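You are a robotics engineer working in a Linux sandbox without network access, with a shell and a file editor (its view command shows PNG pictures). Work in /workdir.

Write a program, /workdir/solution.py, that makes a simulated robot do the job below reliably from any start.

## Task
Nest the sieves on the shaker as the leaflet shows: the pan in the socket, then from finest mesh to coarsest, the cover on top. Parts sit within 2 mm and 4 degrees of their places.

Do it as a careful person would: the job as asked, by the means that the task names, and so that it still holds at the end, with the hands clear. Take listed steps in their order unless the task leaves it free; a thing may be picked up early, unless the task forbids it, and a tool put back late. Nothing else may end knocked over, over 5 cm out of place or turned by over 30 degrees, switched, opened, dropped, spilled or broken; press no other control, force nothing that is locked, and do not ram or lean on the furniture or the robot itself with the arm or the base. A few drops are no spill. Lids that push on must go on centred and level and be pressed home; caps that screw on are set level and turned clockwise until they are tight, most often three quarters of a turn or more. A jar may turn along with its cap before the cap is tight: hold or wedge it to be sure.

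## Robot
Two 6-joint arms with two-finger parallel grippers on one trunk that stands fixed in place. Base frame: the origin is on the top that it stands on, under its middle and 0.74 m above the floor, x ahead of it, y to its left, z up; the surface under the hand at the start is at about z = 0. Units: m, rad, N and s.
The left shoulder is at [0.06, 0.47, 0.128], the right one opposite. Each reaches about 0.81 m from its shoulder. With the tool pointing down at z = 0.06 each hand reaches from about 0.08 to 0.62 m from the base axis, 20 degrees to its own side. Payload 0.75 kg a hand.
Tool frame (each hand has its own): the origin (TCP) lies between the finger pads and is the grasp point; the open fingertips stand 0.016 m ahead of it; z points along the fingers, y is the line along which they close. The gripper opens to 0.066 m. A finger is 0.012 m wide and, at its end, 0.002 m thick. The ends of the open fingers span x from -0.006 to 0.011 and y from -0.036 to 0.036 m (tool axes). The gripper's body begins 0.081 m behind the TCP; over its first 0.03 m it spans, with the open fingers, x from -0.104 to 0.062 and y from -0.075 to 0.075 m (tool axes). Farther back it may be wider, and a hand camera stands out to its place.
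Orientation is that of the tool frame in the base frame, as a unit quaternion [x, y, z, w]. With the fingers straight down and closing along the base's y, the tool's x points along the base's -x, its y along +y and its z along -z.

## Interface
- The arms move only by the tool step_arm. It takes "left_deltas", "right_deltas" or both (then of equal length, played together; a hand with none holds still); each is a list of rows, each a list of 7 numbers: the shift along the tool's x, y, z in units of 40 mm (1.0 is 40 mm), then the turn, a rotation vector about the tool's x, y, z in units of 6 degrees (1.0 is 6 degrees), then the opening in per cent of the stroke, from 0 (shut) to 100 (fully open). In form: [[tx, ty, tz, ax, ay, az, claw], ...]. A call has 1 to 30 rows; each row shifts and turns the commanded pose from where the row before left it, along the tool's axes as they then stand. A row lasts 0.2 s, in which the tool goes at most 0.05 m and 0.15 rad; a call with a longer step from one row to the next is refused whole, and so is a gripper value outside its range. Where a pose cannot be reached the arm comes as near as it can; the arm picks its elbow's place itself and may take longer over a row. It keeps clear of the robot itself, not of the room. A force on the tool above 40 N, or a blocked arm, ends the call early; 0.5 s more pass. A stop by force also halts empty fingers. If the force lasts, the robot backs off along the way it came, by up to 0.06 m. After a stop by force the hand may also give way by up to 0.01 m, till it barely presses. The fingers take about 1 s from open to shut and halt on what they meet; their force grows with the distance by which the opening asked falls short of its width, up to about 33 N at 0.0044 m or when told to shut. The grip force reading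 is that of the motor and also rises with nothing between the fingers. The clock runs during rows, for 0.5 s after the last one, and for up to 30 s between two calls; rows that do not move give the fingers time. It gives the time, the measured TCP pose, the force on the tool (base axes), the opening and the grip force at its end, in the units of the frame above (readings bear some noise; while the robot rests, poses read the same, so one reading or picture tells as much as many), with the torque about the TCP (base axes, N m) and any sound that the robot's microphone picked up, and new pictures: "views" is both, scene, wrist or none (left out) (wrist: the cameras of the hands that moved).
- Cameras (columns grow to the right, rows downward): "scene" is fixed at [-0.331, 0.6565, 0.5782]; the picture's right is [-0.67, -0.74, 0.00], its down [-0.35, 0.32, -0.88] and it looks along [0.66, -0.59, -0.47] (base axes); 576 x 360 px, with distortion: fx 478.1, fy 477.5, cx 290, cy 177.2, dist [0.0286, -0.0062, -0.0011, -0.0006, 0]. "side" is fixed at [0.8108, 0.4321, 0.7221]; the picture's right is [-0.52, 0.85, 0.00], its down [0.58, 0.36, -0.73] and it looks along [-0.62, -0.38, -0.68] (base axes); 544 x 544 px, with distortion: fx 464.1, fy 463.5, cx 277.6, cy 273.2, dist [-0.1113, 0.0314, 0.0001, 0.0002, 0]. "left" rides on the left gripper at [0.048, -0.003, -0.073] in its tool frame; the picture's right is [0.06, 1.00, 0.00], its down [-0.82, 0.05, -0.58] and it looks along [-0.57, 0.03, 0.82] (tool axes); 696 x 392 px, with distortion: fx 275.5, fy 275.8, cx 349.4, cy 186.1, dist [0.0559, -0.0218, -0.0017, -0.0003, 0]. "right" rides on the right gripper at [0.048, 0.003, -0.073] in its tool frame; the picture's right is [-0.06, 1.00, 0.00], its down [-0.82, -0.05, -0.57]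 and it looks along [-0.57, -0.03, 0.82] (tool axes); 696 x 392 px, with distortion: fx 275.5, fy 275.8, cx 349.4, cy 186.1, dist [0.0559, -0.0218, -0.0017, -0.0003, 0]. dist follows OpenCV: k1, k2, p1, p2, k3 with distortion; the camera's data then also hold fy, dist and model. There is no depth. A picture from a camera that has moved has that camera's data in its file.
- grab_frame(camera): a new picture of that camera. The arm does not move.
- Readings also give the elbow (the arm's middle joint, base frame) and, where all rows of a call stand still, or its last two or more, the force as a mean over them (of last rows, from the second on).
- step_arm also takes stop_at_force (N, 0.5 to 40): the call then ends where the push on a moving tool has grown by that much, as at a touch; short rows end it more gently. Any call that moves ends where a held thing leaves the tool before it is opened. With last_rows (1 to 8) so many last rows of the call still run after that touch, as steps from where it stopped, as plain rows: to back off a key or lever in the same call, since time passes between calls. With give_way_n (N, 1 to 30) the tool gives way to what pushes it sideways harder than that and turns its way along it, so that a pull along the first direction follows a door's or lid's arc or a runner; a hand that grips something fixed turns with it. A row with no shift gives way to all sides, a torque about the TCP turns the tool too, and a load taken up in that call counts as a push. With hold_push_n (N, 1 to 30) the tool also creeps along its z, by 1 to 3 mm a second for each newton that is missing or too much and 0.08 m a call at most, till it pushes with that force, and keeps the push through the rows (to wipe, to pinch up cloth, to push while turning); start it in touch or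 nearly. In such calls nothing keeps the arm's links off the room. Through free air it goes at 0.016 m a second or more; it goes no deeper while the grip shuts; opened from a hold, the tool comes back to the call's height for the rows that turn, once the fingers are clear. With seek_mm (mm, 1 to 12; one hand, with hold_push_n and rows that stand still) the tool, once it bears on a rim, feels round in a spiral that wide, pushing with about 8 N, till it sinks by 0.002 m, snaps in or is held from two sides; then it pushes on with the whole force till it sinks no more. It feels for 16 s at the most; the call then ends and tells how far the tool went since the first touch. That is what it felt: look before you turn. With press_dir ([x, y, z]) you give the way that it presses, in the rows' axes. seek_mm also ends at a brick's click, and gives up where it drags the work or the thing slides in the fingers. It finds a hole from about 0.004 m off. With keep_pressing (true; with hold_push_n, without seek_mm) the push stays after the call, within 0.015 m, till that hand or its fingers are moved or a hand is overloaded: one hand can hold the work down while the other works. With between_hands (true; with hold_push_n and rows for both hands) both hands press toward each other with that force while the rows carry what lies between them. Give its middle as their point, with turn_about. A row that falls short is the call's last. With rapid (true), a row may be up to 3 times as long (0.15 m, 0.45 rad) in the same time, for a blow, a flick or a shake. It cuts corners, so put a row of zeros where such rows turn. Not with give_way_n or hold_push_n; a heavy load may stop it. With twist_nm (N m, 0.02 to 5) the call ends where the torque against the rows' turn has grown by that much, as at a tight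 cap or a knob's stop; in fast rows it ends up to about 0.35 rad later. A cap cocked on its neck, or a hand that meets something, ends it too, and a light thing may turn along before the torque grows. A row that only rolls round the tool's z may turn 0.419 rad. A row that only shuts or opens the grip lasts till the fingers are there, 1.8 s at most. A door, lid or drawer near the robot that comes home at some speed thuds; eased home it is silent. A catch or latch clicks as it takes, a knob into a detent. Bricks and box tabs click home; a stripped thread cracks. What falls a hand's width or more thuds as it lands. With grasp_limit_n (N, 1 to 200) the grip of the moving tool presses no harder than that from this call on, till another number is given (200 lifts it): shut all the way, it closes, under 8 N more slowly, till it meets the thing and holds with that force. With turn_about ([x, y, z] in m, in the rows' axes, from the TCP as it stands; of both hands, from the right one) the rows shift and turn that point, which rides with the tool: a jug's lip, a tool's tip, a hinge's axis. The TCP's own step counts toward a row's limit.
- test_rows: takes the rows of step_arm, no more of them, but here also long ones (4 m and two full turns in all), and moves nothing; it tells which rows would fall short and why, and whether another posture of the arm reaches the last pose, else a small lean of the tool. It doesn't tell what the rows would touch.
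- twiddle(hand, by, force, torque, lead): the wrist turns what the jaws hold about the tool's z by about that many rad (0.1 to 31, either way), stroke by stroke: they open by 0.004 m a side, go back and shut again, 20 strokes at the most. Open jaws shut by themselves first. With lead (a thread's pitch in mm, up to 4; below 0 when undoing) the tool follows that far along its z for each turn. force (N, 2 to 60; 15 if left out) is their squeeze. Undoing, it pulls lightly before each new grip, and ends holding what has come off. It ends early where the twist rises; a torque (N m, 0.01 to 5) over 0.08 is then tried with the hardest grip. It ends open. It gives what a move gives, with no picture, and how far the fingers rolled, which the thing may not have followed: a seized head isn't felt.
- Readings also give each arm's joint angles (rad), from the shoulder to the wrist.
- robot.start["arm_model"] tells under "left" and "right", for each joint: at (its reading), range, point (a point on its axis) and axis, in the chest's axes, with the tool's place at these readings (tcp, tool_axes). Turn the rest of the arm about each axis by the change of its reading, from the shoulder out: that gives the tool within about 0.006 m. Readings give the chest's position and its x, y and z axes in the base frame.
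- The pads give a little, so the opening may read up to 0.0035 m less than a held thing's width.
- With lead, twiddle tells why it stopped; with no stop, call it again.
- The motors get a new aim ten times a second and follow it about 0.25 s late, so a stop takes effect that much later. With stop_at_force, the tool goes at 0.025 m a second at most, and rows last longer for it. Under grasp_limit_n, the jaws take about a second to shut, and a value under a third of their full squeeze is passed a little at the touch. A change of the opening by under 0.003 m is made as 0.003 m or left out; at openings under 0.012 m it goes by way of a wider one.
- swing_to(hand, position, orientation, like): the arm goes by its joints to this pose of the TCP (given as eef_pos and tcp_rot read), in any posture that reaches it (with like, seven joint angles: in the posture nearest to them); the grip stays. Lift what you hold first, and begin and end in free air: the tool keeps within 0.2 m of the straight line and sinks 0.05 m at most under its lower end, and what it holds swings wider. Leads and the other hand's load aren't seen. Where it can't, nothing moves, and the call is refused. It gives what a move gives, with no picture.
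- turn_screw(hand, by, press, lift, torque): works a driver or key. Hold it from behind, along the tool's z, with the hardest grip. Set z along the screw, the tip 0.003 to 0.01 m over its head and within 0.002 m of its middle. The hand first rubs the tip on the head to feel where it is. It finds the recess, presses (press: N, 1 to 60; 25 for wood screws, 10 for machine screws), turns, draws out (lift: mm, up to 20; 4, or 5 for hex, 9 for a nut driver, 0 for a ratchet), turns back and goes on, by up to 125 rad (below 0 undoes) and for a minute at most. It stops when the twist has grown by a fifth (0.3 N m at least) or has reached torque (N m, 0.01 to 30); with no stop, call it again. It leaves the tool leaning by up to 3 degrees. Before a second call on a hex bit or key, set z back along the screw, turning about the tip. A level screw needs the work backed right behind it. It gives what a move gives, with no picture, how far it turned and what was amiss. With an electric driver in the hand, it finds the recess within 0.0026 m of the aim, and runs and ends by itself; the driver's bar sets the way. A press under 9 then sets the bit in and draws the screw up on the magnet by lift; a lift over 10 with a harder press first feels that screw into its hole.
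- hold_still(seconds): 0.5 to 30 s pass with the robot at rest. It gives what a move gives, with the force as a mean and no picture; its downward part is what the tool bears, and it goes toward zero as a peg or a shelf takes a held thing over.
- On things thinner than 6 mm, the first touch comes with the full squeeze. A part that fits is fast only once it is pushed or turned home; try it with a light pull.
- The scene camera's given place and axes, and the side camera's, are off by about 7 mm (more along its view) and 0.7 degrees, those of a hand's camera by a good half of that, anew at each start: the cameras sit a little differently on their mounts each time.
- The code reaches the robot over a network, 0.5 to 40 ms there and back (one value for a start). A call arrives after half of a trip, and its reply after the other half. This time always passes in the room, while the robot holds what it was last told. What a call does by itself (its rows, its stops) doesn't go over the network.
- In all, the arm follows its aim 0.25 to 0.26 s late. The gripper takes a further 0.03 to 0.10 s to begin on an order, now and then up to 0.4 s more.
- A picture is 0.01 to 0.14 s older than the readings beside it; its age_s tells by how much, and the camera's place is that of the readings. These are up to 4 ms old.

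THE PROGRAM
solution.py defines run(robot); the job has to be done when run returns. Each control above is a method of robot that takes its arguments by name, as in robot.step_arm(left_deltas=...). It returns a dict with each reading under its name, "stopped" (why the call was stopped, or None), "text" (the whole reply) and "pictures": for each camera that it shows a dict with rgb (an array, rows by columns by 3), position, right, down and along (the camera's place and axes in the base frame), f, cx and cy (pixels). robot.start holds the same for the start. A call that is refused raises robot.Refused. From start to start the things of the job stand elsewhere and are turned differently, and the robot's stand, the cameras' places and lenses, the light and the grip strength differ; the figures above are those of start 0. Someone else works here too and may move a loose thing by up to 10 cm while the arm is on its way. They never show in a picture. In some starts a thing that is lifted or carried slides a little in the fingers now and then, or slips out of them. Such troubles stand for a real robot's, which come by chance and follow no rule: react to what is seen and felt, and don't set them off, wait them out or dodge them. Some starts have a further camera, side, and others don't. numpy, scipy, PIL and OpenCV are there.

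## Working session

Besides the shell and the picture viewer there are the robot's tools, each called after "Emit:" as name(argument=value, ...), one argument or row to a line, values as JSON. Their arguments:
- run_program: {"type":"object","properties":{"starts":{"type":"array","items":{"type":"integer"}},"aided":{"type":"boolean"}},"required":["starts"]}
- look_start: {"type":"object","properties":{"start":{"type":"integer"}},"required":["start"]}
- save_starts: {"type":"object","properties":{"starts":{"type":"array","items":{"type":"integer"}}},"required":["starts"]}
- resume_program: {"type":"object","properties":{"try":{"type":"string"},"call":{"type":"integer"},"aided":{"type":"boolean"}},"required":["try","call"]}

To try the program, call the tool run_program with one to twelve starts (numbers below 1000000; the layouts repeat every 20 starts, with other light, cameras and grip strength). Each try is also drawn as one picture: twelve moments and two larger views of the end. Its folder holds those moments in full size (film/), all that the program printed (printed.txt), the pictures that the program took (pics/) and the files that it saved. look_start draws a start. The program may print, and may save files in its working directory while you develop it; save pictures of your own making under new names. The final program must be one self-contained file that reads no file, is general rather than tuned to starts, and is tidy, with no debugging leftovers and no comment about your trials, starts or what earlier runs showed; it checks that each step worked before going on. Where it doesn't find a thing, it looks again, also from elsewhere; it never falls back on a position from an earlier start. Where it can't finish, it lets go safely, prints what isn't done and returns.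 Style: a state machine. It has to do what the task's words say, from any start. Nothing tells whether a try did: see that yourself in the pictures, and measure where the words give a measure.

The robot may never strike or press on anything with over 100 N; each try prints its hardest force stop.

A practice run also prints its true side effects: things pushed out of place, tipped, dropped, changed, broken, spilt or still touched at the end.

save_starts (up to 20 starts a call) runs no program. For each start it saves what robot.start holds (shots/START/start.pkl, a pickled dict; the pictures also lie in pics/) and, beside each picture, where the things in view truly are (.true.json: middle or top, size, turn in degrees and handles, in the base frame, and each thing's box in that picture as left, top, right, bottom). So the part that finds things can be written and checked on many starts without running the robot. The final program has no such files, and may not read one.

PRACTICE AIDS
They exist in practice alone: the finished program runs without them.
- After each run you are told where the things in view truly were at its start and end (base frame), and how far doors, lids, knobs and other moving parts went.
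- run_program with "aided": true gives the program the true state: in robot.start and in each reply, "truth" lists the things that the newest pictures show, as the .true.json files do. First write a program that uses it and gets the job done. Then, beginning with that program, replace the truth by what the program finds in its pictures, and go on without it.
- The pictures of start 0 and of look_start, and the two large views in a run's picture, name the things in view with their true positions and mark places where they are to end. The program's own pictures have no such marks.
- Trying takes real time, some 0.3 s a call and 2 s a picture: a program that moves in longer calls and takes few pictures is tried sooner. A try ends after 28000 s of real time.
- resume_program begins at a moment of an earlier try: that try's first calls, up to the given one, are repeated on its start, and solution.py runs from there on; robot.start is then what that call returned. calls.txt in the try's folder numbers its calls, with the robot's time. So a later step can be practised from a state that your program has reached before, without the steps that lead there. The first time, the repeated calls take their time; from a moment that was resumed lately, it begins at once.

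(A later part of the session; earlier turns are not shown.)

```bash
cd /workdir && cut -c1-170 runs/008_start2/printed.txt | sed -n 1,140p
```

```text
> survey pan None try 0
   scan pic 1 {'red': 0.79, 'green': 0.67, 'cover': 0.88, 'orange': 0.78} False
   scan pic 2 {'red': 0.82, 'green': 0.7, 'orange': 0.75, 'cover': 0.89, 'purple': 0.77} True
   scan pic 3 {'yellow': 0.83, 'blue': 0.7, 'black': 0.69, 'pan': 0.86} True
   scan pic 4 {'yellow': 0.88, 'blue': 0.73, 'pan': 0.86, 'black': 0.7} True
> view_socket pan right try 0
   fit#0 pic5 SOCKET m0.66 s1.00 d [0.8 0.5 4.7] tilt [ 0.1 -0.5] tool [-13.8  -3.1  82.7]
   fit#1 pic6 SOCKET m0.70 s0.97 d [-10.2   0.2  -2.6] tilt [0.4 0.5] tool [-7.3 14.  94. ]
> choose pan right try 0
   scan pic 7 {'yellow': 0.85, 'blue': 0.69, 'pan': 0.9, 'black': 0.81} True
   grasp cost 0.1 lean 20 swerve 10 offsets [-0.6 -0.2 -0.1  1.4  0.3 -1. ]
> reach pan right try 1
   fit#2 pic8 PAN m0.82 s0.95 d [ 0.8  0.7 -1.2] tilt [-0.3 -0.3] tool [11.5 -0.  55. ]
     nudge [  8.5  -0.1 -11.9]  got [10.2  0.4 -6.9] lag [ 0. 12.  7. -8. -1.  4.] 
     nudge [ -1.6  -0.5 -12. ]  got [ -1.3  -0.2 -11.2] lag [ -1.  16.   7. -10.  -2.   2.] 
     nudge [ -0.2  -0.2 -12. ]  got [ -0.3  -0.6 -12.7] lag [ -1.  16.   4. -11.   0.   4.] 
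     nudge [ 0.2  0.3 -1.6]  got [ 0.7 -0.1 -2.5] lag [-0. 11.  5. -8.  2.  3.] 
   fit#3 pic9 PAN m0.77 s0.98 d [ 0.3 -0.1  0.1] tilt [-0.3 -0.2] tool [ 8.7  0.6 20.3]
     nudge [ -0.    0.6 -12. ]  got [  1.2   2.  -11. ] lag [ -8.  12.   8.  -2.  -0. -12.] 
     nudge [-1.2 -1.4 -8.5]  got [-1.8 -0.4 -8.9] lag [-14.  13.   7.   1.  -2. -20.] 
> grip pan right try 1
     nudge [-0.2 -0.  55. ]  got [-6.6 -1.2 44.6] lag [  7.  -7. -15. -16.  11.  17.] 
   fit#4 pic10 PAN m0.79 s0.78 d [0.3 0.8 0.6] tilt [ 0.4 -0.1] tool [ 0.1 -0.3  1.6]
   opening 0.0556
> carry pan right try 1
   fit#5 pic11 PAN m0.71 s0.78 d [-0. -0.  0.] tilt [-0.2 -0.4] tool [ 0.1 -0.3  1.6]
   fit#6 pic11 SOCKET m0.68 s0.61 d [ 0.   1.6 -0.4] tilt [-0.3  0.2] tool [15.2 70.9 57.7]
> align pan right try 1
     nudge [ 0.  0. -8.]  got [ 3.   0.3 -2.5] lag [ 0. 14.  6.  3. -8. -4.] 
     nudge [ -0.2   0.9 -12. ]  got [  0.7   0.6 -11.8] lag [-0. 13.  8.  4. -7. -5.] 
     nudge [-0.9  0.2 -4.2]  got [-0.7 -0.2 -4. ] lag [ 1. 13.  9.  4. -8. -4.] 
   fit#7 pic12 PAN m0.77 s0.78 d [-0.1 -0.1  0.1] tilt [-0.5 -0.5] tool [ 0.2 -0.3  1.5]
   fit#8 pic12 SOCKET m0.68 s0.42 d [ 0.7 -1.2 -0.2] tilt [-0.  0.] tool [14.8 -0.8 37.9]
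   truth pan ([286, -76, 107], 0) on ([286, -77, 42], 0)
> lower pan right try 1
     nudge [-0.7 -0.6 -5.2]  got [-0.4  0.  -4.8] lag [-0. 12. 10.  5. -9. -6.] err [ 0.4  0.6 15.4]
     nudge [-0.4 -0.6 -0.4]  got [-0.5  0.1 -0.9] lag [-3. 12.  8.  6. -7. -9.] err [-0.2  0.8 14.5]
     nudge [ 0.2 -0.8  0. ]  got [ 0.2 -0.3 -0.6] lag [-3. 10.  9.  4. -7. -9.] err [ 0.   0.4 13.9]
     nudge [-0.  -0.4 -3. ]  got [ 0.5 -0.2 -2.1] lag [ -4.  11.  11.   6.  -8. -11.] err [ 0.5  0.2 11.8]
     nudge [-0.5 -0.2 -3. ]  got [-0.9  0.  -2.1] lag [-4. 14.  9.  3. -9. -3.] err [-0.4  0.2  9.7]
     nudge [ 0.  0. -3.]  got [-1.   0.3 -2.1] lag [ -5.  17.   9.   4. -15.  -5.] err [-1.4  0.5  7.6]
     nudge [ 0.  0. -3.]  got [ 0.1  0.  -3.7] lag [ -5.  16.   8.   4. -13.  -6.] err [-1.3  0.5  3.9]
     nudge [ 0.  0. -3.]  got [ 0.3 -0.1 -0.5] lag [ -5.  21.   9.   5. -14.  -6.] err [-1.   0.4  3.4]
     nudge [ 0.  0. -3.]  got [ 0.9 -0.4 -1.8] lag [ -3.  23.  10.   2. -11.  -3.] err [-0.1 -0.1  1.6]
     nudge [ 0.  0. -3.]  got [ 0.1  0.2 -0.7] lag [ -4.  28.  10.   3. -11.  -5.] err [-0.   0.2  0.9]
     nudge [ 0.  0. -3.]  got [ 0.  -0.1 -0.1] lag [ -4.  33.  13.   4. -18.  -5.] err [0.  0.1 0.8]
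   fit#9 pic13 PAN m0.76 s0.75 d [-0.2 -0.3  0.9] tilt [-0.  -0.1] tool [ 0.2 -0.4  0.5]
   truth pan ([286, -77, 88], 0) on ([286, -77, 42], 0)
> release pan right try 1
     nudge [-12.8   0.1  66.6]  got [-15.3  -0.7  36.1] lag [ -1. -25.  -4.   3.   1.  -3.] 
   fit#10 pic14 PAN m0.66 s1.00 d [ 0.1 -0.1  1.3] tilt [ 0.  -0.1] tool [-3.1  0.4 40. ]
   truth pan ([286, -77, 88], 0) on ([286, -77, 42], 0)
> choose purple right try 0
   scan pic 15 {'purple': 0.85} True
   grasp cost 0.0 lean 25 swerve 0 offsets [ 0.5 -0.  -0.2 -0.2 -1.5 -2.9]
> reach purple left try 1
   fit#11 pic16 SIEVE m0.83 s1.00 d [ 0.8 -1.3 -0.2] tilt [16.1 -0.2] tool [ 8.7 -0.9 38.8]
     nudge [0. 0. 0.] [-0.9 -1.7  0.2] got [-1.1  0.7  1. ] lag [  0. -29.  10.  -4.  -6.  -1.] 
     nudge [  5.7  -3.9 -13.2]  got [ 5.7 -2.9  1.2] lag [ 3.  5.  4. -5. -5.  4.] 
     nudge [  0.5  -0.6 -12.5]  got [ 2.8 -0.6 -7.7] lag [ 3. 10. 12. -6. -9. -3.] 
     nudge [ -3.8  -1.  -11.1]  got [ -3.3  -0.3 -11.6] lag [ 4.  8. 14. -6. -9.  1.] 
   fit#12 pic17 SIEVE m0.79 s0.98 d [-0.1  0.  -0.4] tilt [16.1 -0.2] tool [11.3 -0.6 20.1]
     nudge [ -3.3  -2.6 -11.3]  got [ -3.1  -3.  -11.9] lag [ 3.  8. 12. -6. -6. -2.] 
     nudge [ -2.9  -1.5 -10.7]  got [-3.3 -1.2 -9.3] lag [ 3. 12. 10. -6. -9. -2.] 
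     nudge [ 0.4 -0.3 -1.3]  got [ 0.  -0.5 -1.5] lag [ 3. 14.  6. -6. -5. -2.] 
> grip purple left try 1
     nudge [ 6.8  5.  53.8]  got [ 0.3  2.3 29.9] lag [ -2. -32.  -5.  -8.  -3.   7.] 
   fit#13 pic18 SIEVE m0.68 s0.74 d [ 1.2 -0.6  0.3] tilt [19.  -2.4] tool [-2.   0.3 -0.9]
   opening 0.0563
> carry purple left try 1
   fit#14 pic19 SIEVE m0.70 s0.74 d [-0.   0.1  0.1] tilt [ 0.1 -0.6] tool [-2.   0.3 -1. ]
   fit#15 pic19 PAN m0.70 s0.83 d [-0.7  0.3  1.5] tilt [ 0.1 -0.2] tool [ 18.2 -70.3  49.2]
> align purple left try 1
     nudge [ 0.  0. -8.]  got [ 1.6 -0.4 -2.6] lag [ 0.  4.  9.  7. -5.  0.] 
     nudge [ -0.9  -1.1 -12. ]  got [ -1.2  -1.1 -11.6] lag [  1.   4.  11.   4. -11.   2.] 
     nudge [ 0.3  0.  -1.9]  got [ 0.6  0.1 -0.5] lag [  1.   6.  12.   3. -11.   2.] 
     nudge [-0.2 -0.1 -1.4]  got [ 0.   0.1 -1.5] lag [ 1.  6. 11.  5. -8.  2.] 
   fit#16 pic20 SIEVE m0.68 s0.74 d [-0.   0.1  0. ] tilt [-0.5  0.1] tool [-1.9  0.3 -1. ]
   fit#17 pic20 PAN m0.64 s0.34 d [0.8 0.1 0. ] tilt [0.1 0. ] tool [16.4  1.1 33.2]
   truth purple ([285, -77, 127], 1) on ([286, -77, 88], 0)
> lower purple left try 1
     nudge [ 0.2  1.  -4.8]  got [ 0.1  0.2 -4.4] lag [-1.  8. 10.  6. -8. -1.] err [-0.1 -0.8 10.4]
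     nudge [ 0.1  0.8 -0.4]  got [-0.1 -0.1 -1.2] lag [-3.  8.  7.  7. -5. -4.] err [-0.3 -0.9  9.2]
     nudge [0.2 0.9 0. ]  got [ 0.2  0.8 -0.2] lag [-4.  7.  7. 10. -6. -7.] err [-0.  -0.1  9. ]
     nudge [ 0.   0.1 -3. ]  got [ 0.3 -0.  -2.1] lag [ -4.   7.  11.  10. -10.  -8.] err [ 0.3 -0.1  6.9]
     nudge [-0.3  0.1 -3. ]  got [-0.1  0.  -2.9] lag [-3.  7. 10.  8. -8. -6.] err [ 0.2 -0.1  4. ]
     nudge [ 0.  0. -3.]  got [ 0.1 -0.  -3.6] lag [-4.  7.  9.  8. -7. -7.] err [ 0.3 -0.1  0.4]
     nudge [ 0.  0. -3.]  got [ 0.5 -0.  -1.1] lag [-3.  8. 13.  7. -9. -6.] err [ 0.8 -0.1 -0.6]
     nudge [ 0.  0. -3.]  got [ 0.8 -0.  -0.2] lag [ -4.  10.  18.   9. -12.  -7.] err [ 1.6 -0.2 -0.8]
     nudge [ 0.  0. -3.]  got [ 0.2 -0.1 -0.2] lag [ -4.  13.  22.  10. -17.  -7.] err [ 1.8 -0.3 -1. ]
   fit#18 pic21 SIEVE m0.66 s0.73 d [-0.1  0.1  0.6] tilt [ 0.6 -0.8] tool [-2.1  0.3 -1.7]
   truth purple ([287, -78, 112], 0) on ([287, -78, 88], 0)
> release purple left try 1
     nudge [-16.8  -0.2  64.7]  got [-19.4   0.8  35.3] lag [ -1. -31.  -8.   8.   1.  -5.] 
   fit#19 pic22 SIEVE m0.75 s1.00 d [ 0.2 -1.3 -0. ] tilt [ 0.2 -0.1] tool [-7.1 -1.2 32.6]
   truth purple ([287, -78, 112], 0) on ([287, -78, 88], 0)
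> choose blue left try 0
   scan pic 23 {'blue': 0.8} True
   grasp cost 0.0 lean 25 swerve -10 offsets [-0.8  0.  -0.1  1.4  0.  -1.1]
> reach blue right try 1
   fit#20 pic24 SIEVE m0.71 s0.97 d [-0.2 -0.7 -0.4] tilt [-0.   0.1] tool [10.4 -1.4 44.6]
     nudge [0. 0. 0.] [ 0.2 -1.2  0.2] got [-0.3  0.5  0.3] lag [  4. -20.  11. -27.  -7.  22.] 
     nudge [  8.6  -3.4 -12. ]  got [ 6.1 -1.5 -3.1] lag [ -4.  14.  -4. -19.  -2.  10.] 
     nudge [  2.5  -1.9 -12. ]  got [ 5.3 -2.3 -8.4] lag [ -5.  16.   5. -15.  -5.   8.] 
     nudge [ -2.8   0.3 -10.5]  got [ -1.6  -0.5 -10.3] lag [ -3.  15.   7. -19.  -3.  10.] 
     nudge [-1.2  0.8 -0.2]  got [-1.5 -0.4 -1.5] lag [  0.  12.   6. -19.  -2.  12.] 
     nudge [ 0.3  1.2 -0. ]  got [0.2 0.7 0.2] lag [  2.  12.   6. -21.  -2.  15.] 
   fit#21 pic25 SIEVE m0.68 s0.97 d [ 0.1 -0.2  0.3] tilt [-0.2  0.1] tool [ 9.9  0.6 19.6]
     nudge [  0.3   0.7 -12. ]  got [  1.5   1.3 -11.2] lag [  1.  12.  11. -22.  -6.  14.] 
     nudge [ -1.3  -0.7 -11.5]  got [ -0.8  -0.  -11.9] lag [ -2.  11.   9. -18.  -2.  10.] 
> grip blue right try 1
     nudge [-0.   0.1 55. ]  got [-7.2  0.8 36.5] lag [ -2. -24.  -9. -14.  10.   6.] 
   fit#22 pic26 SIEVE m0.73 s0.76 d [ 0.5  0.6 -0.8] tilt [2.  0.9] tool [-0.4 -0.2 -0.3]
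   opening 0.0567
> carry blue right try 1
   fit#23 pic27 SIEVE m0.73 s0.76 d [-0.  0.  0.] tilt [0.2 0.5] tool [-0.4 -0.2 -0.3]
   fit#24 pic27 SIEVE m0.74 s0.75 d [-1.1 -0.1 -0.1] tilt [-0.1  0.2] tool [19.5 70.3 43.8]
> align blue right try 1
     nudge [ 0.  0. -8.]  got [ 2.8  0.6 -2. ] lag [-1.  6. 13.  2. -6.  1.] 
     nudge [ -1.7   0.4 -12. ]  got [ -2.4   0.1 -11.8] lag [-0. 10. 10.  2. -7.  1.] 
     nudge [ 0.7  0.3 -3.5]  got [-0.1 -0.1 -3.3] lag [-0. 13.  5.  4. -4. -1.] 
   fit#25 pic28 SIEVE m0.70 s0.76 d [-0.1 -0.1  0.1] tilt [-0.6 -0.6] tool [-0.3 -0.2 -0.4]
   fit#26 pic28 SIEVE m0.51 s0.29 d [ 0.4 -0.5 -0.2] tilt [-0.1 -0.1] tool [17.5 -0.4 34.9]
   truth blue ([286, -79, 153], 1) on ([287, -78, 112], 0)
> lower blue right try 1
     nudge [ 0.6 -0.2 -5.5]  got [ 1.1  0.1 -5.3] lag [ 0. 12.  7.  1. -4.  2.] err [ 0.5  0.3 10.2]
     nudge [-0.5 -0.3 -3. ]  got [ 0.4 -0.  -3. ] lag [-1.  9. 11.  1. -5.  1.] err [1.  0.3 7.2]
     nudge [-1.  -0.3 -3. ]  got [-1.7 -0.1 -3.8] lag [-1.  9. 10.  1. -8.  1.] err [-0.7  0.2  3.4]
     nudge [ 0.  0. -3.]  got [ 0.3  0.4 -1.6] lag [-2. 12. 10.  3. -6. -1.] err [-0.4  0.6  1.8]
     nudge [ 0.  0. -3.]  got [ 0.8 -0.2 -3.1] lag [-2. 11. 10.  1. -2.  2.] err [ 0.4  0.4 -1.3]
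   fit#27 pic29 SIEVE m0.63 s0.74 d [-0.4 -0.7  1.1] tilt [-0.8 -1. ] tool [-0.1 -0.2 -1.7]
   truth blue ([286, -78, 136], 1) on ([286, -78, 112], 0)
> release blue right try 1
     nudge [-16.3  -0.1  65. ]  got [-18.9   0.8  45.2] lag [ -2. -19. -11.   3.   6.  -4.] 
   fit#28 pic30 SIEVE m0.74 s1.00 d [-0.1 -0.  -0.2] tilt [0.  0.1] tool [ 1.7 -1.1 46.8]
   truth blue ([286, -78, 136], 0) on ([286, -78, 112], 0)
> choose green right try 0
   scan pic 31 {'green': 0.81, 'red': 0.78} True
   grasp cost 0.0 lean 25 swerve 28 offsets [ 0.3 -0.  -0.1 -0.3 -1.9 -3.1]
> reach green left try 1
```

```bash
cd /workdir && cut -c1-170 runs/008_start2/printed.txt | grep -v '^$' | tail -150; ls runs/008_start2 runs/008_start2/film; head -5 runs/008_start2/calls.txt
```

```text
   truth orange ([289, -78, 208], 0) on ([289, -77, 184], 0)
> release orange left try 1
     nudge [-18.8  -0.1  63.5]  got [-15.7   0.4  45. ] lag [ -3. -32.  -7.   9.   1.  -4.] 
   fit#56 pic56 SIEVE m0.73 s1.00 d [ 0.9 -0.6 -0.8] tilt [ 0.2 -0.1] tool [ 8.5 -1.1 45.5]
   truth orange ([289, -78, 208], 0) on ([289, -77, 184], 0)
> choose red left try 0
   scan pic 57 {'red': 0.84, 'cover': 0.82} True
   grasp cost 0.0 lean 25 swerve -13 offsets [-0.8  0.1 -0.2  1.4  0.  -1. ]
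> reach red right try 1
   fit#57 pic58 SIEVE m0.76 s1.00 d [ 0.8 -1.2  0.3] tilt [-0.1 -0.2] tool [ 3.8  0.6 32.9]
     nudge [0. 0. 0.] [ 2.2 -0.4  0. ] got [0.7 1.1 0.1] lag [ -2. -44.  28.   6. -23.  -0.] 
     nudge [ 8.7 -2.6 -8.5]  got [ 6.4 -1.3 10.1] lag [ -5.  -0.   6.   9. -17.  -5.] 
     nudge [  2.3  -1.3 -12. ]  got [ 3.2 -0.7 -8.4] lag [ -6.   3.  10.   8. -19.  -5.] 
     nudge [ -0.9  -0.6 -10.2]  got [ 2.1 -0.7 -5.9] lag [ -5.   4.  19.   5. -16.  -3.] 
     nudge [-3.   0.1 -4.3]  got [-3.2 -0.2 -8.6] lag [ -5.  -3.  21.   7. -18.  -3.] 
     nudge [ 0.2  0.3 10.3]  got [-3.2 -0.7 -1.9] lag [ -3. -14.   5.   8.  -9.  -6.] 
     nudge [ 3.4  1.  12.2]  got [ 3.8 -0.  14.4] lag [ -2. -11.   4.   9.  -8.  -6.] 
     nudge [-0.4  1.1 -8.2]  got [2.1 0.4 1.1] lag [ -0.  -5.  22.   5. -20.   0.] 
     nudge [-2.5  0.6 -9.3]  got [-1.9  0.8 -8.5] lag [  0.  -4.  24.   3. -21.   2.] 
   fit#58 pic59 SIEVE m0.70 s0.95 d [-0.4  0.  -0.1] tilt [-0.2 -0.1] tool [11.9  0.  21.3]
     nudge [ -0.8   0.4 -12. ]  got [ 0.2  0.4 -6.7] lag [ -1.   3.  26.   7. -22.  -1.] 
     nudge [ -1.  -0. -12.]  got [ -1.2  -0.  -11.8] lag [ -1.   5.  23.   7. -21.  -2.] 
     nudge [ 0.2 -0.  -6.5]  got [ 0.4 -0.1 -6.3] lag [  0.   6.  24.   1. -21.   4.] 
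> grip red right try 1
     nudge [-0.1  0.1 55. ]  got [-6.2  0.7 20.1] lag [ -0. -41.   2.   5.  -4.   3.] 
   fit#59 pic60 SIEVE m0.69 s0.76 d [ 0.6  0.4 -0.3] tilt [0.8 1.9] tool [-0.4 -0.2  0. ]
   opening 0.0567
> carry red right try 1
   fit#60 pic61 SIEVE m0.69 s0.75 d [-0.5 -0.6  1.1] tilt [0.2 0.7] tool [-0.2 -0.2 -1.3]
   fit#61 pic61 SIEVE m0.74 s0.68 d [ 0.2 -1.1 -0.8] tilt [0.2 0.4] tool [23.5 66.9 42.7]
> align red right try 1
     nudge [ 0.  0. -8.]  got [ 1.4  1.6 -3.6] lag [-6.  5.  7.  6. -4. -3.] 
     nudge [  0.3  -1.1 -12. ]  got [  0.6  -0.1 -10.9] lag [-8.  4. 11.  8. -8. -6.] 
     nudge [-0.3 -1.  -1.6]  got [-0.2 -0.1 -2.5] lag [-10.   3.  10.   7.  -7.  -8.] 
   fit#62 pic62 SIEVE m0.67 s0.75 d [-0. -0.  0.] tilt [-0.3 -0.1] tool [-0.1 -0.2 -1.3]
   fit#63 pic62 SIEVE m0.50 s0.28 d [-0.5 -0.  -0.2] tilt [-0.1 -0.2] tool [16.9 -0.3 32.1]
   truth red ([289, -78, 245], 0) on ([289, -78, 208], 0)
> lower red right try 1
     nudge [-0.4 -0.1 -3.6]  got [-0.3 -0.3 -3.5] lag [-10.   1.  10.   9.  -7.  -9.] err [ 0.1 -0.2 10.1]
     nudge [-0.1  0.2 -3. ]  got [ 0.3  0.1 -2.8] lag [ -9.  -1.  14.   8. -11.  -8.] err [ 0.4 -0.1  7.3]
     nudge [-0.4  0.1 -3. ]  got [-0.2 -0.  -3.4] lag [-9. -1. 13.  8. -9. -7.] err [ 0.2 -0.1  3.9]
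     nudge [ 0.  0. -3.]  got [-0.4 -0.  -3.4] lag [-9.  0. 10.  8. -8. -8.] err [-0.2 -0.1  0.5]
     nudge [ 0.  0. -3.]  got [ 0.4 -0.  -0.1] lag [-9.  4. 12.  8. -5. -7.] err [ 0.2 -0.1  0.4]
     nudge [ 0.  0. -3.]  got [ 0.3 -0.3  0.1] lag [-8.  8. 16.  7. -4. -5.] err [ 0.5 -0.5  0.5]
   fit#64 pic63 SIEVE m0.66 s0.74 d [0.1 0.2 0.1] tilt [0.1 0. ] tool [-0.4 -0.2 -1.3]
   truth red ([290, -78, 232], 0) on ([290, -77, 208], 0)
> release red right try 1
     nudge [-16.   -0.   65.1]  got [-14.6  -0.7  44.4] lag [ -4. -18. -10.   5.   6.  -3.] 
   fit#65 pic64 SIEVE m0.77 s1.00 d [0.7 0.2 0.8] tilt [-0.  0.] tool [ 5.3  0.7 44.9]
   truth red ([290, -78, 232], 0) on ([290, -78, 208], 0)
> choose black right try 0
   scan pic 65 {'black': 0.76} True
   grasp cost 0.1 lean 20 swerve 0 offsets [-0.8  0.2 -0.2  1.4 -0.  -1. ]
> reach black right try 1
   fit#66 pic66 SIEVE m0.82 s0.97 d [0.3 0.3 0.1] tilt [0.  0.1] tool [10.3 -1.3 47.7]
     nudge [0. 0. 0.] [-0.3 -1.   0.1] got [-0.   0.9 -0.5] lag [  4. -17.  10. -26.  -3.  20.] 
     nudge [  6.7  -1.8 -12. ]  got [ 7.5  0.  -3.4] lag [ -4.  10.  10. -24.  -5.  14.] 
     nudge [ -0.8  -1.8 -12. ]  got [ -1.   -3.  -11.6] lag [ -1.  13.   8. -25.  -5.  23.] 
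     nudge [ 0.2  1.2 -9.8]  got [ 0.1  0.2 -9.7] lag [  3.  15.   7. -32.  -5.  29.] 
   fit#67 pic67 SIEVE m0.78 s1.00 d [-0.2  0.1 -0.5] tilt [-0.1 -0. ] tool [ 9.4  1.2 21.4]
     nudge [ -0.1   1.1 -12. ]  got [ -0.5   0.8 -11.6] lag [  3.  18.   5. -35.  -5.  33.] 
     nudge [  0.4   0.3 -12. ]  got [  0.9   0.2 -12.5] lag [  3.  16.   5. -38.  -3.  36.] 
> grip black right try 1
     nudge [-0.  0. 55.]  got [-6.8  1.2 41.3] lag [ -3. -14. -10. -15.   1.   3.] 
   fit#68 pic68 SIEVE m0.76 s0.77 d [-0.  -0.5  0.7] tilt [1.1 0.3] tool [ 0.8 -0.3 -1.9]
   opening 0.057
> carry black right try 1
   fit#69 pic69 SIEVE m0.73 s0.77 d [-0.   0.1 -0.1] tilt [-0.2 -0.2] tool [ 0.8 -0.3 -1.8]
   fit#70 pic69 SIEVE m0.75 s0.74 d [-0.  -0.1 -0.1] tilt [-0.1  0.2] tool [18.4 68.8 53.7]
> align black right try 1
     nudge [ 0.  0. -8.]  got [ 1.5  0.7 -7.1] lag [ -4.  -0.  16.   3. -11.  -0.] 
     nudge [ -0.1  -1.1 -12. ]  got [  1.2   0.1 -16.7] lag [-7. -8. 12.  3. -8. -1.] 
     nudge [-1.3 -1.2  9.7]  got [-1.9 -0.5  5.9] lag [-9. -7. -1.  4. -1. -6.] 
     nudge [ 0.6 -0.7 -2.2]  got [ 0.  -0.7  0.1] lag [-9. -6.  6.  4. -8. -6.] 
     nudge [ 0.6  0.  -2.3]  got [ 1.2 -0.2  0.2] lag [ -8.  -7.  14.   4. -11.  -4.] 
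     nudge [-0.6  0.3 -2.5]  got [ 0.3 -0.1 -2.3] lag [ -7. -10.  19.   4. -13.  -4.] 
   fit#71 pic70 SIEVE m0.73 s0.77 d [-0.  -0.1  0.1] tilt [0.1 0.3] tool [ 0.8 -0.3 -1.9]
   fit#72 pic70 SIEVE m0.59 s0.30 d [-0.1 -0.2  0. ] tilt [-0. -0.] tool [15.3  0.6 34.6]
   truth black ([291, -78, 271], 1) on ([290, -78, 232], 0)
> lower black right try 1
     nudge [-1.   0.7 -5.2]  got [-0.3  0.3 -9.7] lag [ -6. -16.  14.   5. -12.  -3.] err [ 0.6 -0.4  5.6]
     nudge [-0.6  0.4 10.5]  got [-1.3 -0.   7.2] lag [ -4. -13.  -0.   3.  -2.  -0.] err [-0.6 -0.4 12.8]
     nudge [ 0.6  0.4 -2.7]  got [ 0.2 -0.1  0.8] lag [ -4. -13.  10.   4. -12.  -1.] err [-0.4 -0.5 13.6]
     nudge [ 0.4  0.5 -3.5]  got [ 1.2  0.1 -1.6] lag [ -3. -11.  14.   3.  -9.   0.] err [ 0.8 -0.4 11.9]
     nudge [-0.8  0.4 -1.9]  got [ 0.3  0.5 -2.4] lag [ -3. -17.  20.   4. -12.  -0.] err [1.  0.1 9.5]
     nudge [-1.  -0.1  0. ]  got [-0.9  0.2 -2.3] lag [ -3. -20.  18.   2. -13.  -0.] err [0.2 0.3 7.3]
     nudge [-0.2 -0.3 -3. ]  got [ 0.2 -0.  -4.3] lag [ -4. -21.  15.   2.  -9.   1.] err [0.4 0.3 3. ]
     nudge [ 0.  0. -3.]  got [ 0.1  0.  -2.8] lag [ -4. -22.  16.   2. -10.   1.] err [0.5 0.3 0.2]
     nudge [ 0.  0. -3.]  got [-0.3  0.1 -0.2] lag [ -5. -17.  18.   5. -10.  -4.] err [ 0.1  0.5 -0.1]
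     nudge [ 0.  0. -3.]  got [-0.3  0.1 -0.3] lag [ -5. -12.  19.   4.  -9.  -4.] err [-0.2  0.5 -0.4]
   fit#73 pic71 SIEVE m0.71 s0.77 d [-0.1 -0.1  0. ] tilt [-0.2 -0.1] tool [ 0.9 -0.3 -1.9]
   truth black ([290, -78, 256], 0) on ([290, -78, 232], 0)
> release black right try 1
     nudge [-12.2   0.2  66.8]  got [-15.1   0.2  63. ] lag [-4.  0. -9.  4.  5. -6.] 
   fit#74 pic72 SIEVE m0.79 s1.00 d [-0.3 -0.1  0.4] tilt [0.1 0. ] tool [ 8.3 -0.3 61.9]
   truth black ([290, -78, 256], 0) on ([290, -78, 232], 0)
> choose cover right try 0
   scan pic 73 {'cover': 0.91} True
   grasp cost 0.9 lean 40 swerve -30 offsets [ 0.3 -0.   0.1 -0.3 -2.1 -3.1]
> reach cover left try 1
   fit#75 pic74 COVER m0.79 s0.85 d [ 0.7 -0.8 -1.1] tilt [ 0.2 -0.6] tool [31.7  1.9 64. ]
     nudge [0. 0. 0.] [ 0.1 -1.6  0.2] got [ 0.4  1.5 -0.2] lag [  6. -12.   5. -18.  -9.  13.] 
     nudge [ 12.   -9.1 -12.2]  got [10.1 -8.7 -6.7] lag [ 10.  15.  -3. -18. -12.  17.] 
     nudge [  1.8  -0.3 -12. ]  got [  3.3  -0.2 -10.4] lag [  7.  18.   1. -19. -10.  16.] 
     nudge [ -1.5  -0.  -12. ]  got [ -1.5  -0.8 -12.2] lag [  4.  17.   2. -18. -12.  14.] 
   fit#76 pic75 COVER m0.82 s1.00 d [ 0.1 -0.6  0.2] tilt [ 0.1 -0.3] tool [24.9 -0.1 31.1]
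     nudge [ -0.1   0.8 -12. ]  got [  0.2   0.5 -12.9] lag [ -0.  13.   4. -22.  -9.  16.] 
     nudge [-0.3  0.4 -5.4]  got [-0.3 -0.4 -5.3] lag [ -2.  12.   5. -21. -12.  16.] 
> grip cover left try 1
     nudge [ 0.1 -0.1 55. ]  got [-5.7 -1.4 45.5] lag [  2.  -5. -16. -14.  -2.  13.] 
   fit#77 pic76 COVER m0.81 s0.67 d [ 0.4 -1.1  1.4] tilt [ 0.7 -0.1] tool [11.3  0.2 16.9]
   opening 0.0164
> carry cover left try 1
   fit#78 pic77 COVER m0.67 s0.66 d [ 0.  -0.1 -0.1] tilt [-0.2 -0.2] tool [11.3  0.2 17. ]
   fit#79 pic77 SIEVE m0.73 s0.63 d [ 0.2  0.7 -0.3] tilt [ 0.1 -0.7] tool [ 28.3 -69.   48. ]
> align cover left try 1
     nudge [ 0.  0. -8.]  got [  4.   -0.1 -22. ] lag [ -3. -19.  -0.   9.  -1.  -3.] 
     nudge [0. 0. 0.] [-1.2 -0.1 -0. ] got [ 0.7 -0.2 -4.7] lag [ -5. -30.   7.  15. -11.  -4.] 
     nudge [-3.8  0.6 14.4]  got [-4.2  0.3 12.9] lag [ -7. -25.  -6.  17.  -6.  -8.] 
     nudge [ 0.4  0.3 -4.5]  got [0.9 0.1 0.4] lag [ -7. -30.  17.  17. -16.  -7.] 
     nudge [-0.5  0.2 -4.9]  got [ 1.2 -0.4 -9.2] lag [ -8. -40.  22.  17. -19.  -8.] 
     nudge [-1.6  0.6 10.2]  got [-3.8  0.8 12.5] lag [ -8. -26.   3.  18. -10.  -8.] 
     nudge [ 2.2 -0.2 -8.3]  got [ 3.1 -0.1 -7.4] lag [ -7. -33.  18.  16. -16.  -7.] 
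   fit#80 pic78 COVER m0.75 s0.67 d [-0.  0. -0.] tilt [ 0.1 -0.9] tool [11.3  0.2 17. ]
   fit#81 pic78 SIEVE m0.48 s0.38 d [ 0.4 -1.2 -0.1] tilt [-0.2 -0. ] tool [22.5  0.  31.9]
   truth cover ([290, -79, 293], 1) on ([290, -79, 256], 0)
> lower cover left try 1
     nudge [ 0.5  0.1 -5.5]  got [ 0.8  0.4 -8.7] lag [ -7. -34.   9.  15. -11.  -7.] err [0.3 0.3 6.8]
     nudge [-0.4 -0.3  9.2]  got [-3.3  0.3 13.4] lag [ -6. -13. -14.  17.   1.  -8.] err [-2.8  0.6 20.2]
     nudge [  2.9  -0.6 -10.2]  got [ 3.4 -0.1 -4.3] lag [ -5. -23.  21.  16. -19.  -6.] err [ 0.8  0.5 15.9]
     nudge [-0.5 -0.5 -5.9]  got [  1.6  -0.3 -13.9] lag [ -3. -34.  15.  12. -14.  -2.] err [2.2 0.2 2. ]
     nudge [-2.2 -0.3 14. ]  got [-4.3 -0.6 14.9] lag [ -5. -20.  -5.  14.  -6.  -5.] err [-2.1 -0.4 16.9]
     nudge [ 2.1  0.4 -6.9]  got [ 2.8 -0.6 -3.2] lag [ -7. -23.  11.  15. -11.  -6.] err [ 0.9 -1.  13.8]
     nudge [-0.7  0.9 -3.8]  got [ 0.8 -0.2 -7.9] lag [ -9. -31.  11.  19. -10. -10.] err [ 1.6 -1.1  5.9]
     nudge [-1.5  1.1 10.2]  got [-2.5  0.6  7.7] lag [-10. -21. -13.  18.   3. -11.] err [-0.9 -0.6 13.5]
     nudge [ 1.   0.5 -3.5]  got [1.3 1.5 0.1] lag [ -8. -24.   2.  16.  -3. -10.] err [ 0.5  0.9 13.7]
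     nudge [-0.3 -1.  -3.7]  got [ 0.7 -0.1 -4.9] lag [ -6. -31.  10.  16.  -7.  -9.] err [1.1 0.8 8.8]
     nudge [-1.1 -0.8 -3. ]  got [-0.8 -0.1 -5.1] lag [ -4. -34.  10.  13.  -8.  -5.] err [0.2 0.8 3.6]
     nudge [ 0.  0. -3.]  got [-0.1 -0.1 -3.1] lag [ -4. -33.   8.  13.  -7.  -5.] err [0.1 0.7 0.5]
     nudge [ 0.  0. -3.]  got [-0.4  0.1 -0.3] lag [ -4. -28.   6.  13.  -3.  -4.] err [-0.2  0.8  0.3]
     nudge [ 0.  0. -3.]  got [-0.6 -0.2 -0.2] lag [ -5. -23.   5.  14.  -1.  -9.] err [-0.7  0.5  0.1]
   fit#82 pic79 COVER m0.74 s0.67 d [0. 0. 0.] tilt [-0.1 -0.1] tool [11.3  0.2 17. ]
   truth cover ([290, -78, 278], 0) on ([290, -78, 256], 0)
> release cover left try 1
     nudge [-22.1  -0.2  61.1]  got [-24.4   0.6  67.5] lag [-2. -9. -2.  7. -3. -2.] 
   fit#83 pic80 COVER m0.71 s0.83 d [-3.6 -0.7  0.4] tilt [ 0.2 -0. ] tool [34.4 -5.  84.2]
   truth cover ([286, -80, 278], 0) on ([286, -80, 256], 0)
> finish cover left try 1
Not nested: cover
END level 8 pics 80 cpu 51
runs/008_start2:
calls.txt
film
film.png
log.pkl
pics
printed.txt
solution.py

runs/008_start2/film:
00_0s.png
01_36s.png
02_63s.png
03_81s.png
04_107s.png
05_137s.png
06_169s.png
07_212s.png
08_266s.png
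09_311s.png
10_386s.png
11_466s.png
1 2.0 s step_arm
2 2.0 s grab_frame
3 4.0 s step_arm
4 4.0 s grab_frame
5 7.5 s step_arm
```

```bash
cd /workdir && cut -c1-150 runs/008_start2/printed.txt | sed -n 140,290p | grep -E '^>|truth|err' ; ls runs/008_start2/pics | tail -8; cat dev/mont.py dev/show.py
```

```text
> reach green left try 1
> grip green left try 1
> carry green left try 1
> align green left try 1
   truth green ([286, -79, 176], 1) on ([286, -78, 136], 0)
> lower green left try 1
     nudge [-0.9  1.2 -5.9]  got [ -1.3   1.1 -10.9] lag [-3. -9. 11.  9. -6. -4.] err [-0.4 -0.   5. ]
     nudge [ 0.4  0.  11. ]  got [-1.9 -0.2  3.9] lag [ -3.  -5. -16.   8.   9.  -5.] err [-2.3 -0.3  8.9]
     nudge [2.3 0.3 0. ]  got [1.9 0.2 6.6] lag [ -4.   4. -12.  10.   5.  -7.] err [-0.4 -0.1 15.5]
     nudge [ 0.4  0.1 -5.5]  got [1.6 0.1 0.7] lag [-4.  4.  5.  8. -4. -5.] err [ 1.2 -0.  16.2]
     nudge [-1.2  0.  -6.2]  got [-0.1 -0.2 -8.6] lag [-4. -2.  8.  7. -3. -6.] err [ 1.1 -0.2  7.6]
     nudge [-1.1  0.2  0. ]  got [-1.6  0.1 -4.1] lag [-5. -5.  2. 10. -0. -6.] err [-0.4 -0.1  3.4]
     nudge [ 0.4  0.1 12.6]  got [-0.5  0.  10.6] lag [-5. -4. -5.  9.  1. -6.] err [-0.9 -0.1 14. ]
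     nudge [ 1.   0.1 -4. ]  got [0.4 0.  0.4] lag [-5. -0.  2.  9. -7. -8.] err [-0.5 -0.1 14.4]
     nudge [ 0.5  0.1 -4.4]  got [2.  0.8 0.9] lag [ -3.   1.  14.   7. -10.  -4.] err [ 1.5  0.7 15.3]
     nudge [-1.5 -0.7 -5.3]  got [-0.9  0.1 -9. ] lag [-1. -5. 13.  6. -8. -2.] err [0.6 0.8 6.2]
     nudge [-0.6 -0.8 -3. ]  got [-0.5  0.  -5. ] lag [ 1. -6. 10.  4. -5.  1.] err [0.1 0.8 1.2]
     nudge [ 0.  0. -3.]  got [ 1.  -0.1 -1. ] lag [ 0. -5. 11.  4. -0. -0.] err [1.1 0.7 0.3]
     nudge [ 0.  0. -3.]  got [ 0.1 -0.1 -0.3] lag [-0.  1. 10.  5.  3. -4.] err [1.1 0.6 0. ]
   truth green ([288, -79, 160], 0) on ([287, -78, 136], 0)
> release green left try 1
   truth green ([288, -79, 160], 0) on ([287, -78, 136], 0)
> choose yellow left try 0
> reach yellow right try 1
> withdraw yellow right try 1
> choose yellow right try 1
> reach yellow right try 2
> grip yellow right try 2
> carry yellow right try 2
> align yellow right try 2
   truth yellow ([288, -78, 197], 1) on ([288, -79, 160], 0)
> lower yellow right try 2
     nudge [-1.   0.6 -2.9]  got [-0.5  0.5 -3.1] lag [ -4.   5.  15.   5. -10.  -7.] err [ 0.4 -0.1  9.8]
     nudge [-0.4  0.1 -3. ]  got [-0.7 -0.3 -4.3] lag [-2.  4. 11.  3. -8. -5.] err [-0.3 -0.4  5.6]
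     nudge [ 0.3  0.4 -3. ]  got [ 0.2  0.4 -1.7] lag [-3.  6. 13.  5. -9. -5.] err [-0.1 -0.1  3.8]
     nudge [ 0.  0. -3.]  got [ 0.3 -0.2 -1.9] lag [-2.  8. 14.  3. -9. -3.] err [ 0.3 -0.3  1.9]
     nudge [ 0.  0. -3.]  got [ 0.3 -0.1 -2.1] lag [ -2.   8.  16.   5. -10.  -4.] err [ 0.5 -0.3 -0.2]
     nudge [ 0.  0. -3.]  got [ 0.2 -0.  -0.2] lag [-1. 15. 15.  3. -5. -3.] err [ 0.7 -0.4 -0.4]
     nudge [ 0.  0. -3.]  got [ 0.6 -0.  -0. ] lag [-2. 18. 19.  5. -6. -5.] err [ 1.3 -0.4 -0.4]
   truth yellow ([289, -78, 184], 0) on ([288, -78, 160], 0)
> release yellow right try 2
   truth yellow ([289, -78, 184], 0) on ([288, -78, 160], 0)
> choose orange right try 0
> reach orange left try 1
> grip orange left try 1
> carry orange left try 1
> align orange left try 1
   truth orange ([289, -78, 223], 1) on ([289, -78, 184], 0)
> lower orange left try 1
     nudge [-1.5  0.2 -3.8]  got [ -0.7   1.4 -10.3] lag [ -5. -10.   6.   7.  -5.  -7.] err [0.8 1.1 3.5]
     nudge [-0.8 -1.1 12.5]  got [-2.3  0.1  7.4] lag [ -2.  -8. -10.   5.  -1.  -4.] err [-1.5  1.2 11. ]
     nudge [ 1.5 -1.2 -1. ]  got [0.7 0.1 2.7] lag [  0.  -0. -13.   4.   2.   0.] err [-0.9  1.3 13.7]
     nudge [ 0.9 -1.3 -3.7]  got [ 0.2 -1.2  0.5] lag [  1.   1.  -0.   4. -11.  -1.] err [-0.7  0.1 14.2]
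     nudge [ 0.7 -0.1 -4.2]  got [ 2.2 -0.2  0.8] lag [  1.   2.  10.   3. -10.   0.] err [ 1.4 -0.1 15. ]
     nudge [-1.5  0.1 -5. ]  got [ -0.7  -0.7 -11.3] lag [ -0.  -8.   9.   3. -11.  -2.] err [ 0.8 -0.7  3.7]
     nudge [-0.8  0.7 12.3]  got [-1.6 -0.   8.4] lag [ -2.  -4. -10.   4.   1.  -2.] err [-0.9 -0.8 12.1]
     nudge [ 0.9  0.8 -2.1]  got [ 0.1 -0.   0.4] lag [-4. -2. -5.  5. -6. -4.] err [-0.8 -0.8 12.5]
     nudge [ 0.8  0.8 -2.5]  got [1.1 0.2 0.6] lag [-5.  1. -2.  6. -5. -6.] err [ 0.4 -0.7 13.1]
     nudge [-0.3  0.7 -3.1]  got [ 0.7  0.7 -2.6] lag [-5. -2.  4.  5. -5. -6.] err [ 1.1  0.  10.6]
     nudge [-1.1 -0.  -3. ]  got [-0.5  0.1 -6.7] lag [-5. -9.  7.  8. -9. -8.] err [0.6 0.1 3.8]
     nudge [ 0.  0. -3.]  got [-0.  -0.  -3.3] lag [-5. -9.  6.  8. -8. -8.] err [0.6 0.1 0.5]
     nudge [ 0.  0. -3.]  got [ 0.9  0.5 -1.9] lag [ -4. -10.   8.   6.  -4.  -7.] err [ 1.5  0.6 -1.4]
394_left.json
394_left.png
403_left.json
403_left.png
419_left.json
419_left.png
422_left.json
422_left.png
import sys,cv2,numpy as np
def mont(ims,cols=2,scale=1.0):
    h=max(i.shape[0] for i in ims); w=max(i.shape[1] for i in ims)
    out=np.zeros((h*((len(ims)+cols-1)//cols),w*cols,3),np.uint8)
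    for k,i in enumerate(ims): out[k//cols*h:k//cols*h+i.shape[0],k%cols*w:k%cols*w+i.shape[1]]=i
    return cv2.resize(out,None,fx=scale,fy=scale,interpolation=cv2.INTER_CUBIC if scale>1 else cv2.INTER_AREA) if scale!=1 else out
if __name__=='__main__':
    out,cols,scale=sys.argv[1],int(sys.argv[2]),float(sys.argv[3])
    ims=[]
    for f in sys.argv[4:]:
        i=cv2.imread(f); cv2.putText(i,f.split('/')[-1][:-4],(4,i.shape[0]-6),0,0.5,(0,255,255),1); ims.append(i)
    cv2.imwrite(out,mont(ims,cols,scale))
import pickle,cv2,sys,glob
sys.path.insert(0,'/workdir/dev')
from mont import mont
tags=sys.argv[1].split(','); ims=[]
for d in sys.argv[4:]:
    for l in pickle.load(open(d+'/log.pkl','rb'))[1:]:
        if l['tag'] in tags and l.get('pictures'):
            i=l['pictures'][l['hand']]['rgb'][...,::-1].copy(); cv2.putText(i,d.split('_')[-1]+' '+l['tag'],(4,386),0,0.6,(0,255,255),1); ims.append(i)
cv2.imwrite('tmp/a.png',mont(ims,int(sys.argv[2]),float(sys.argv[3])))
```

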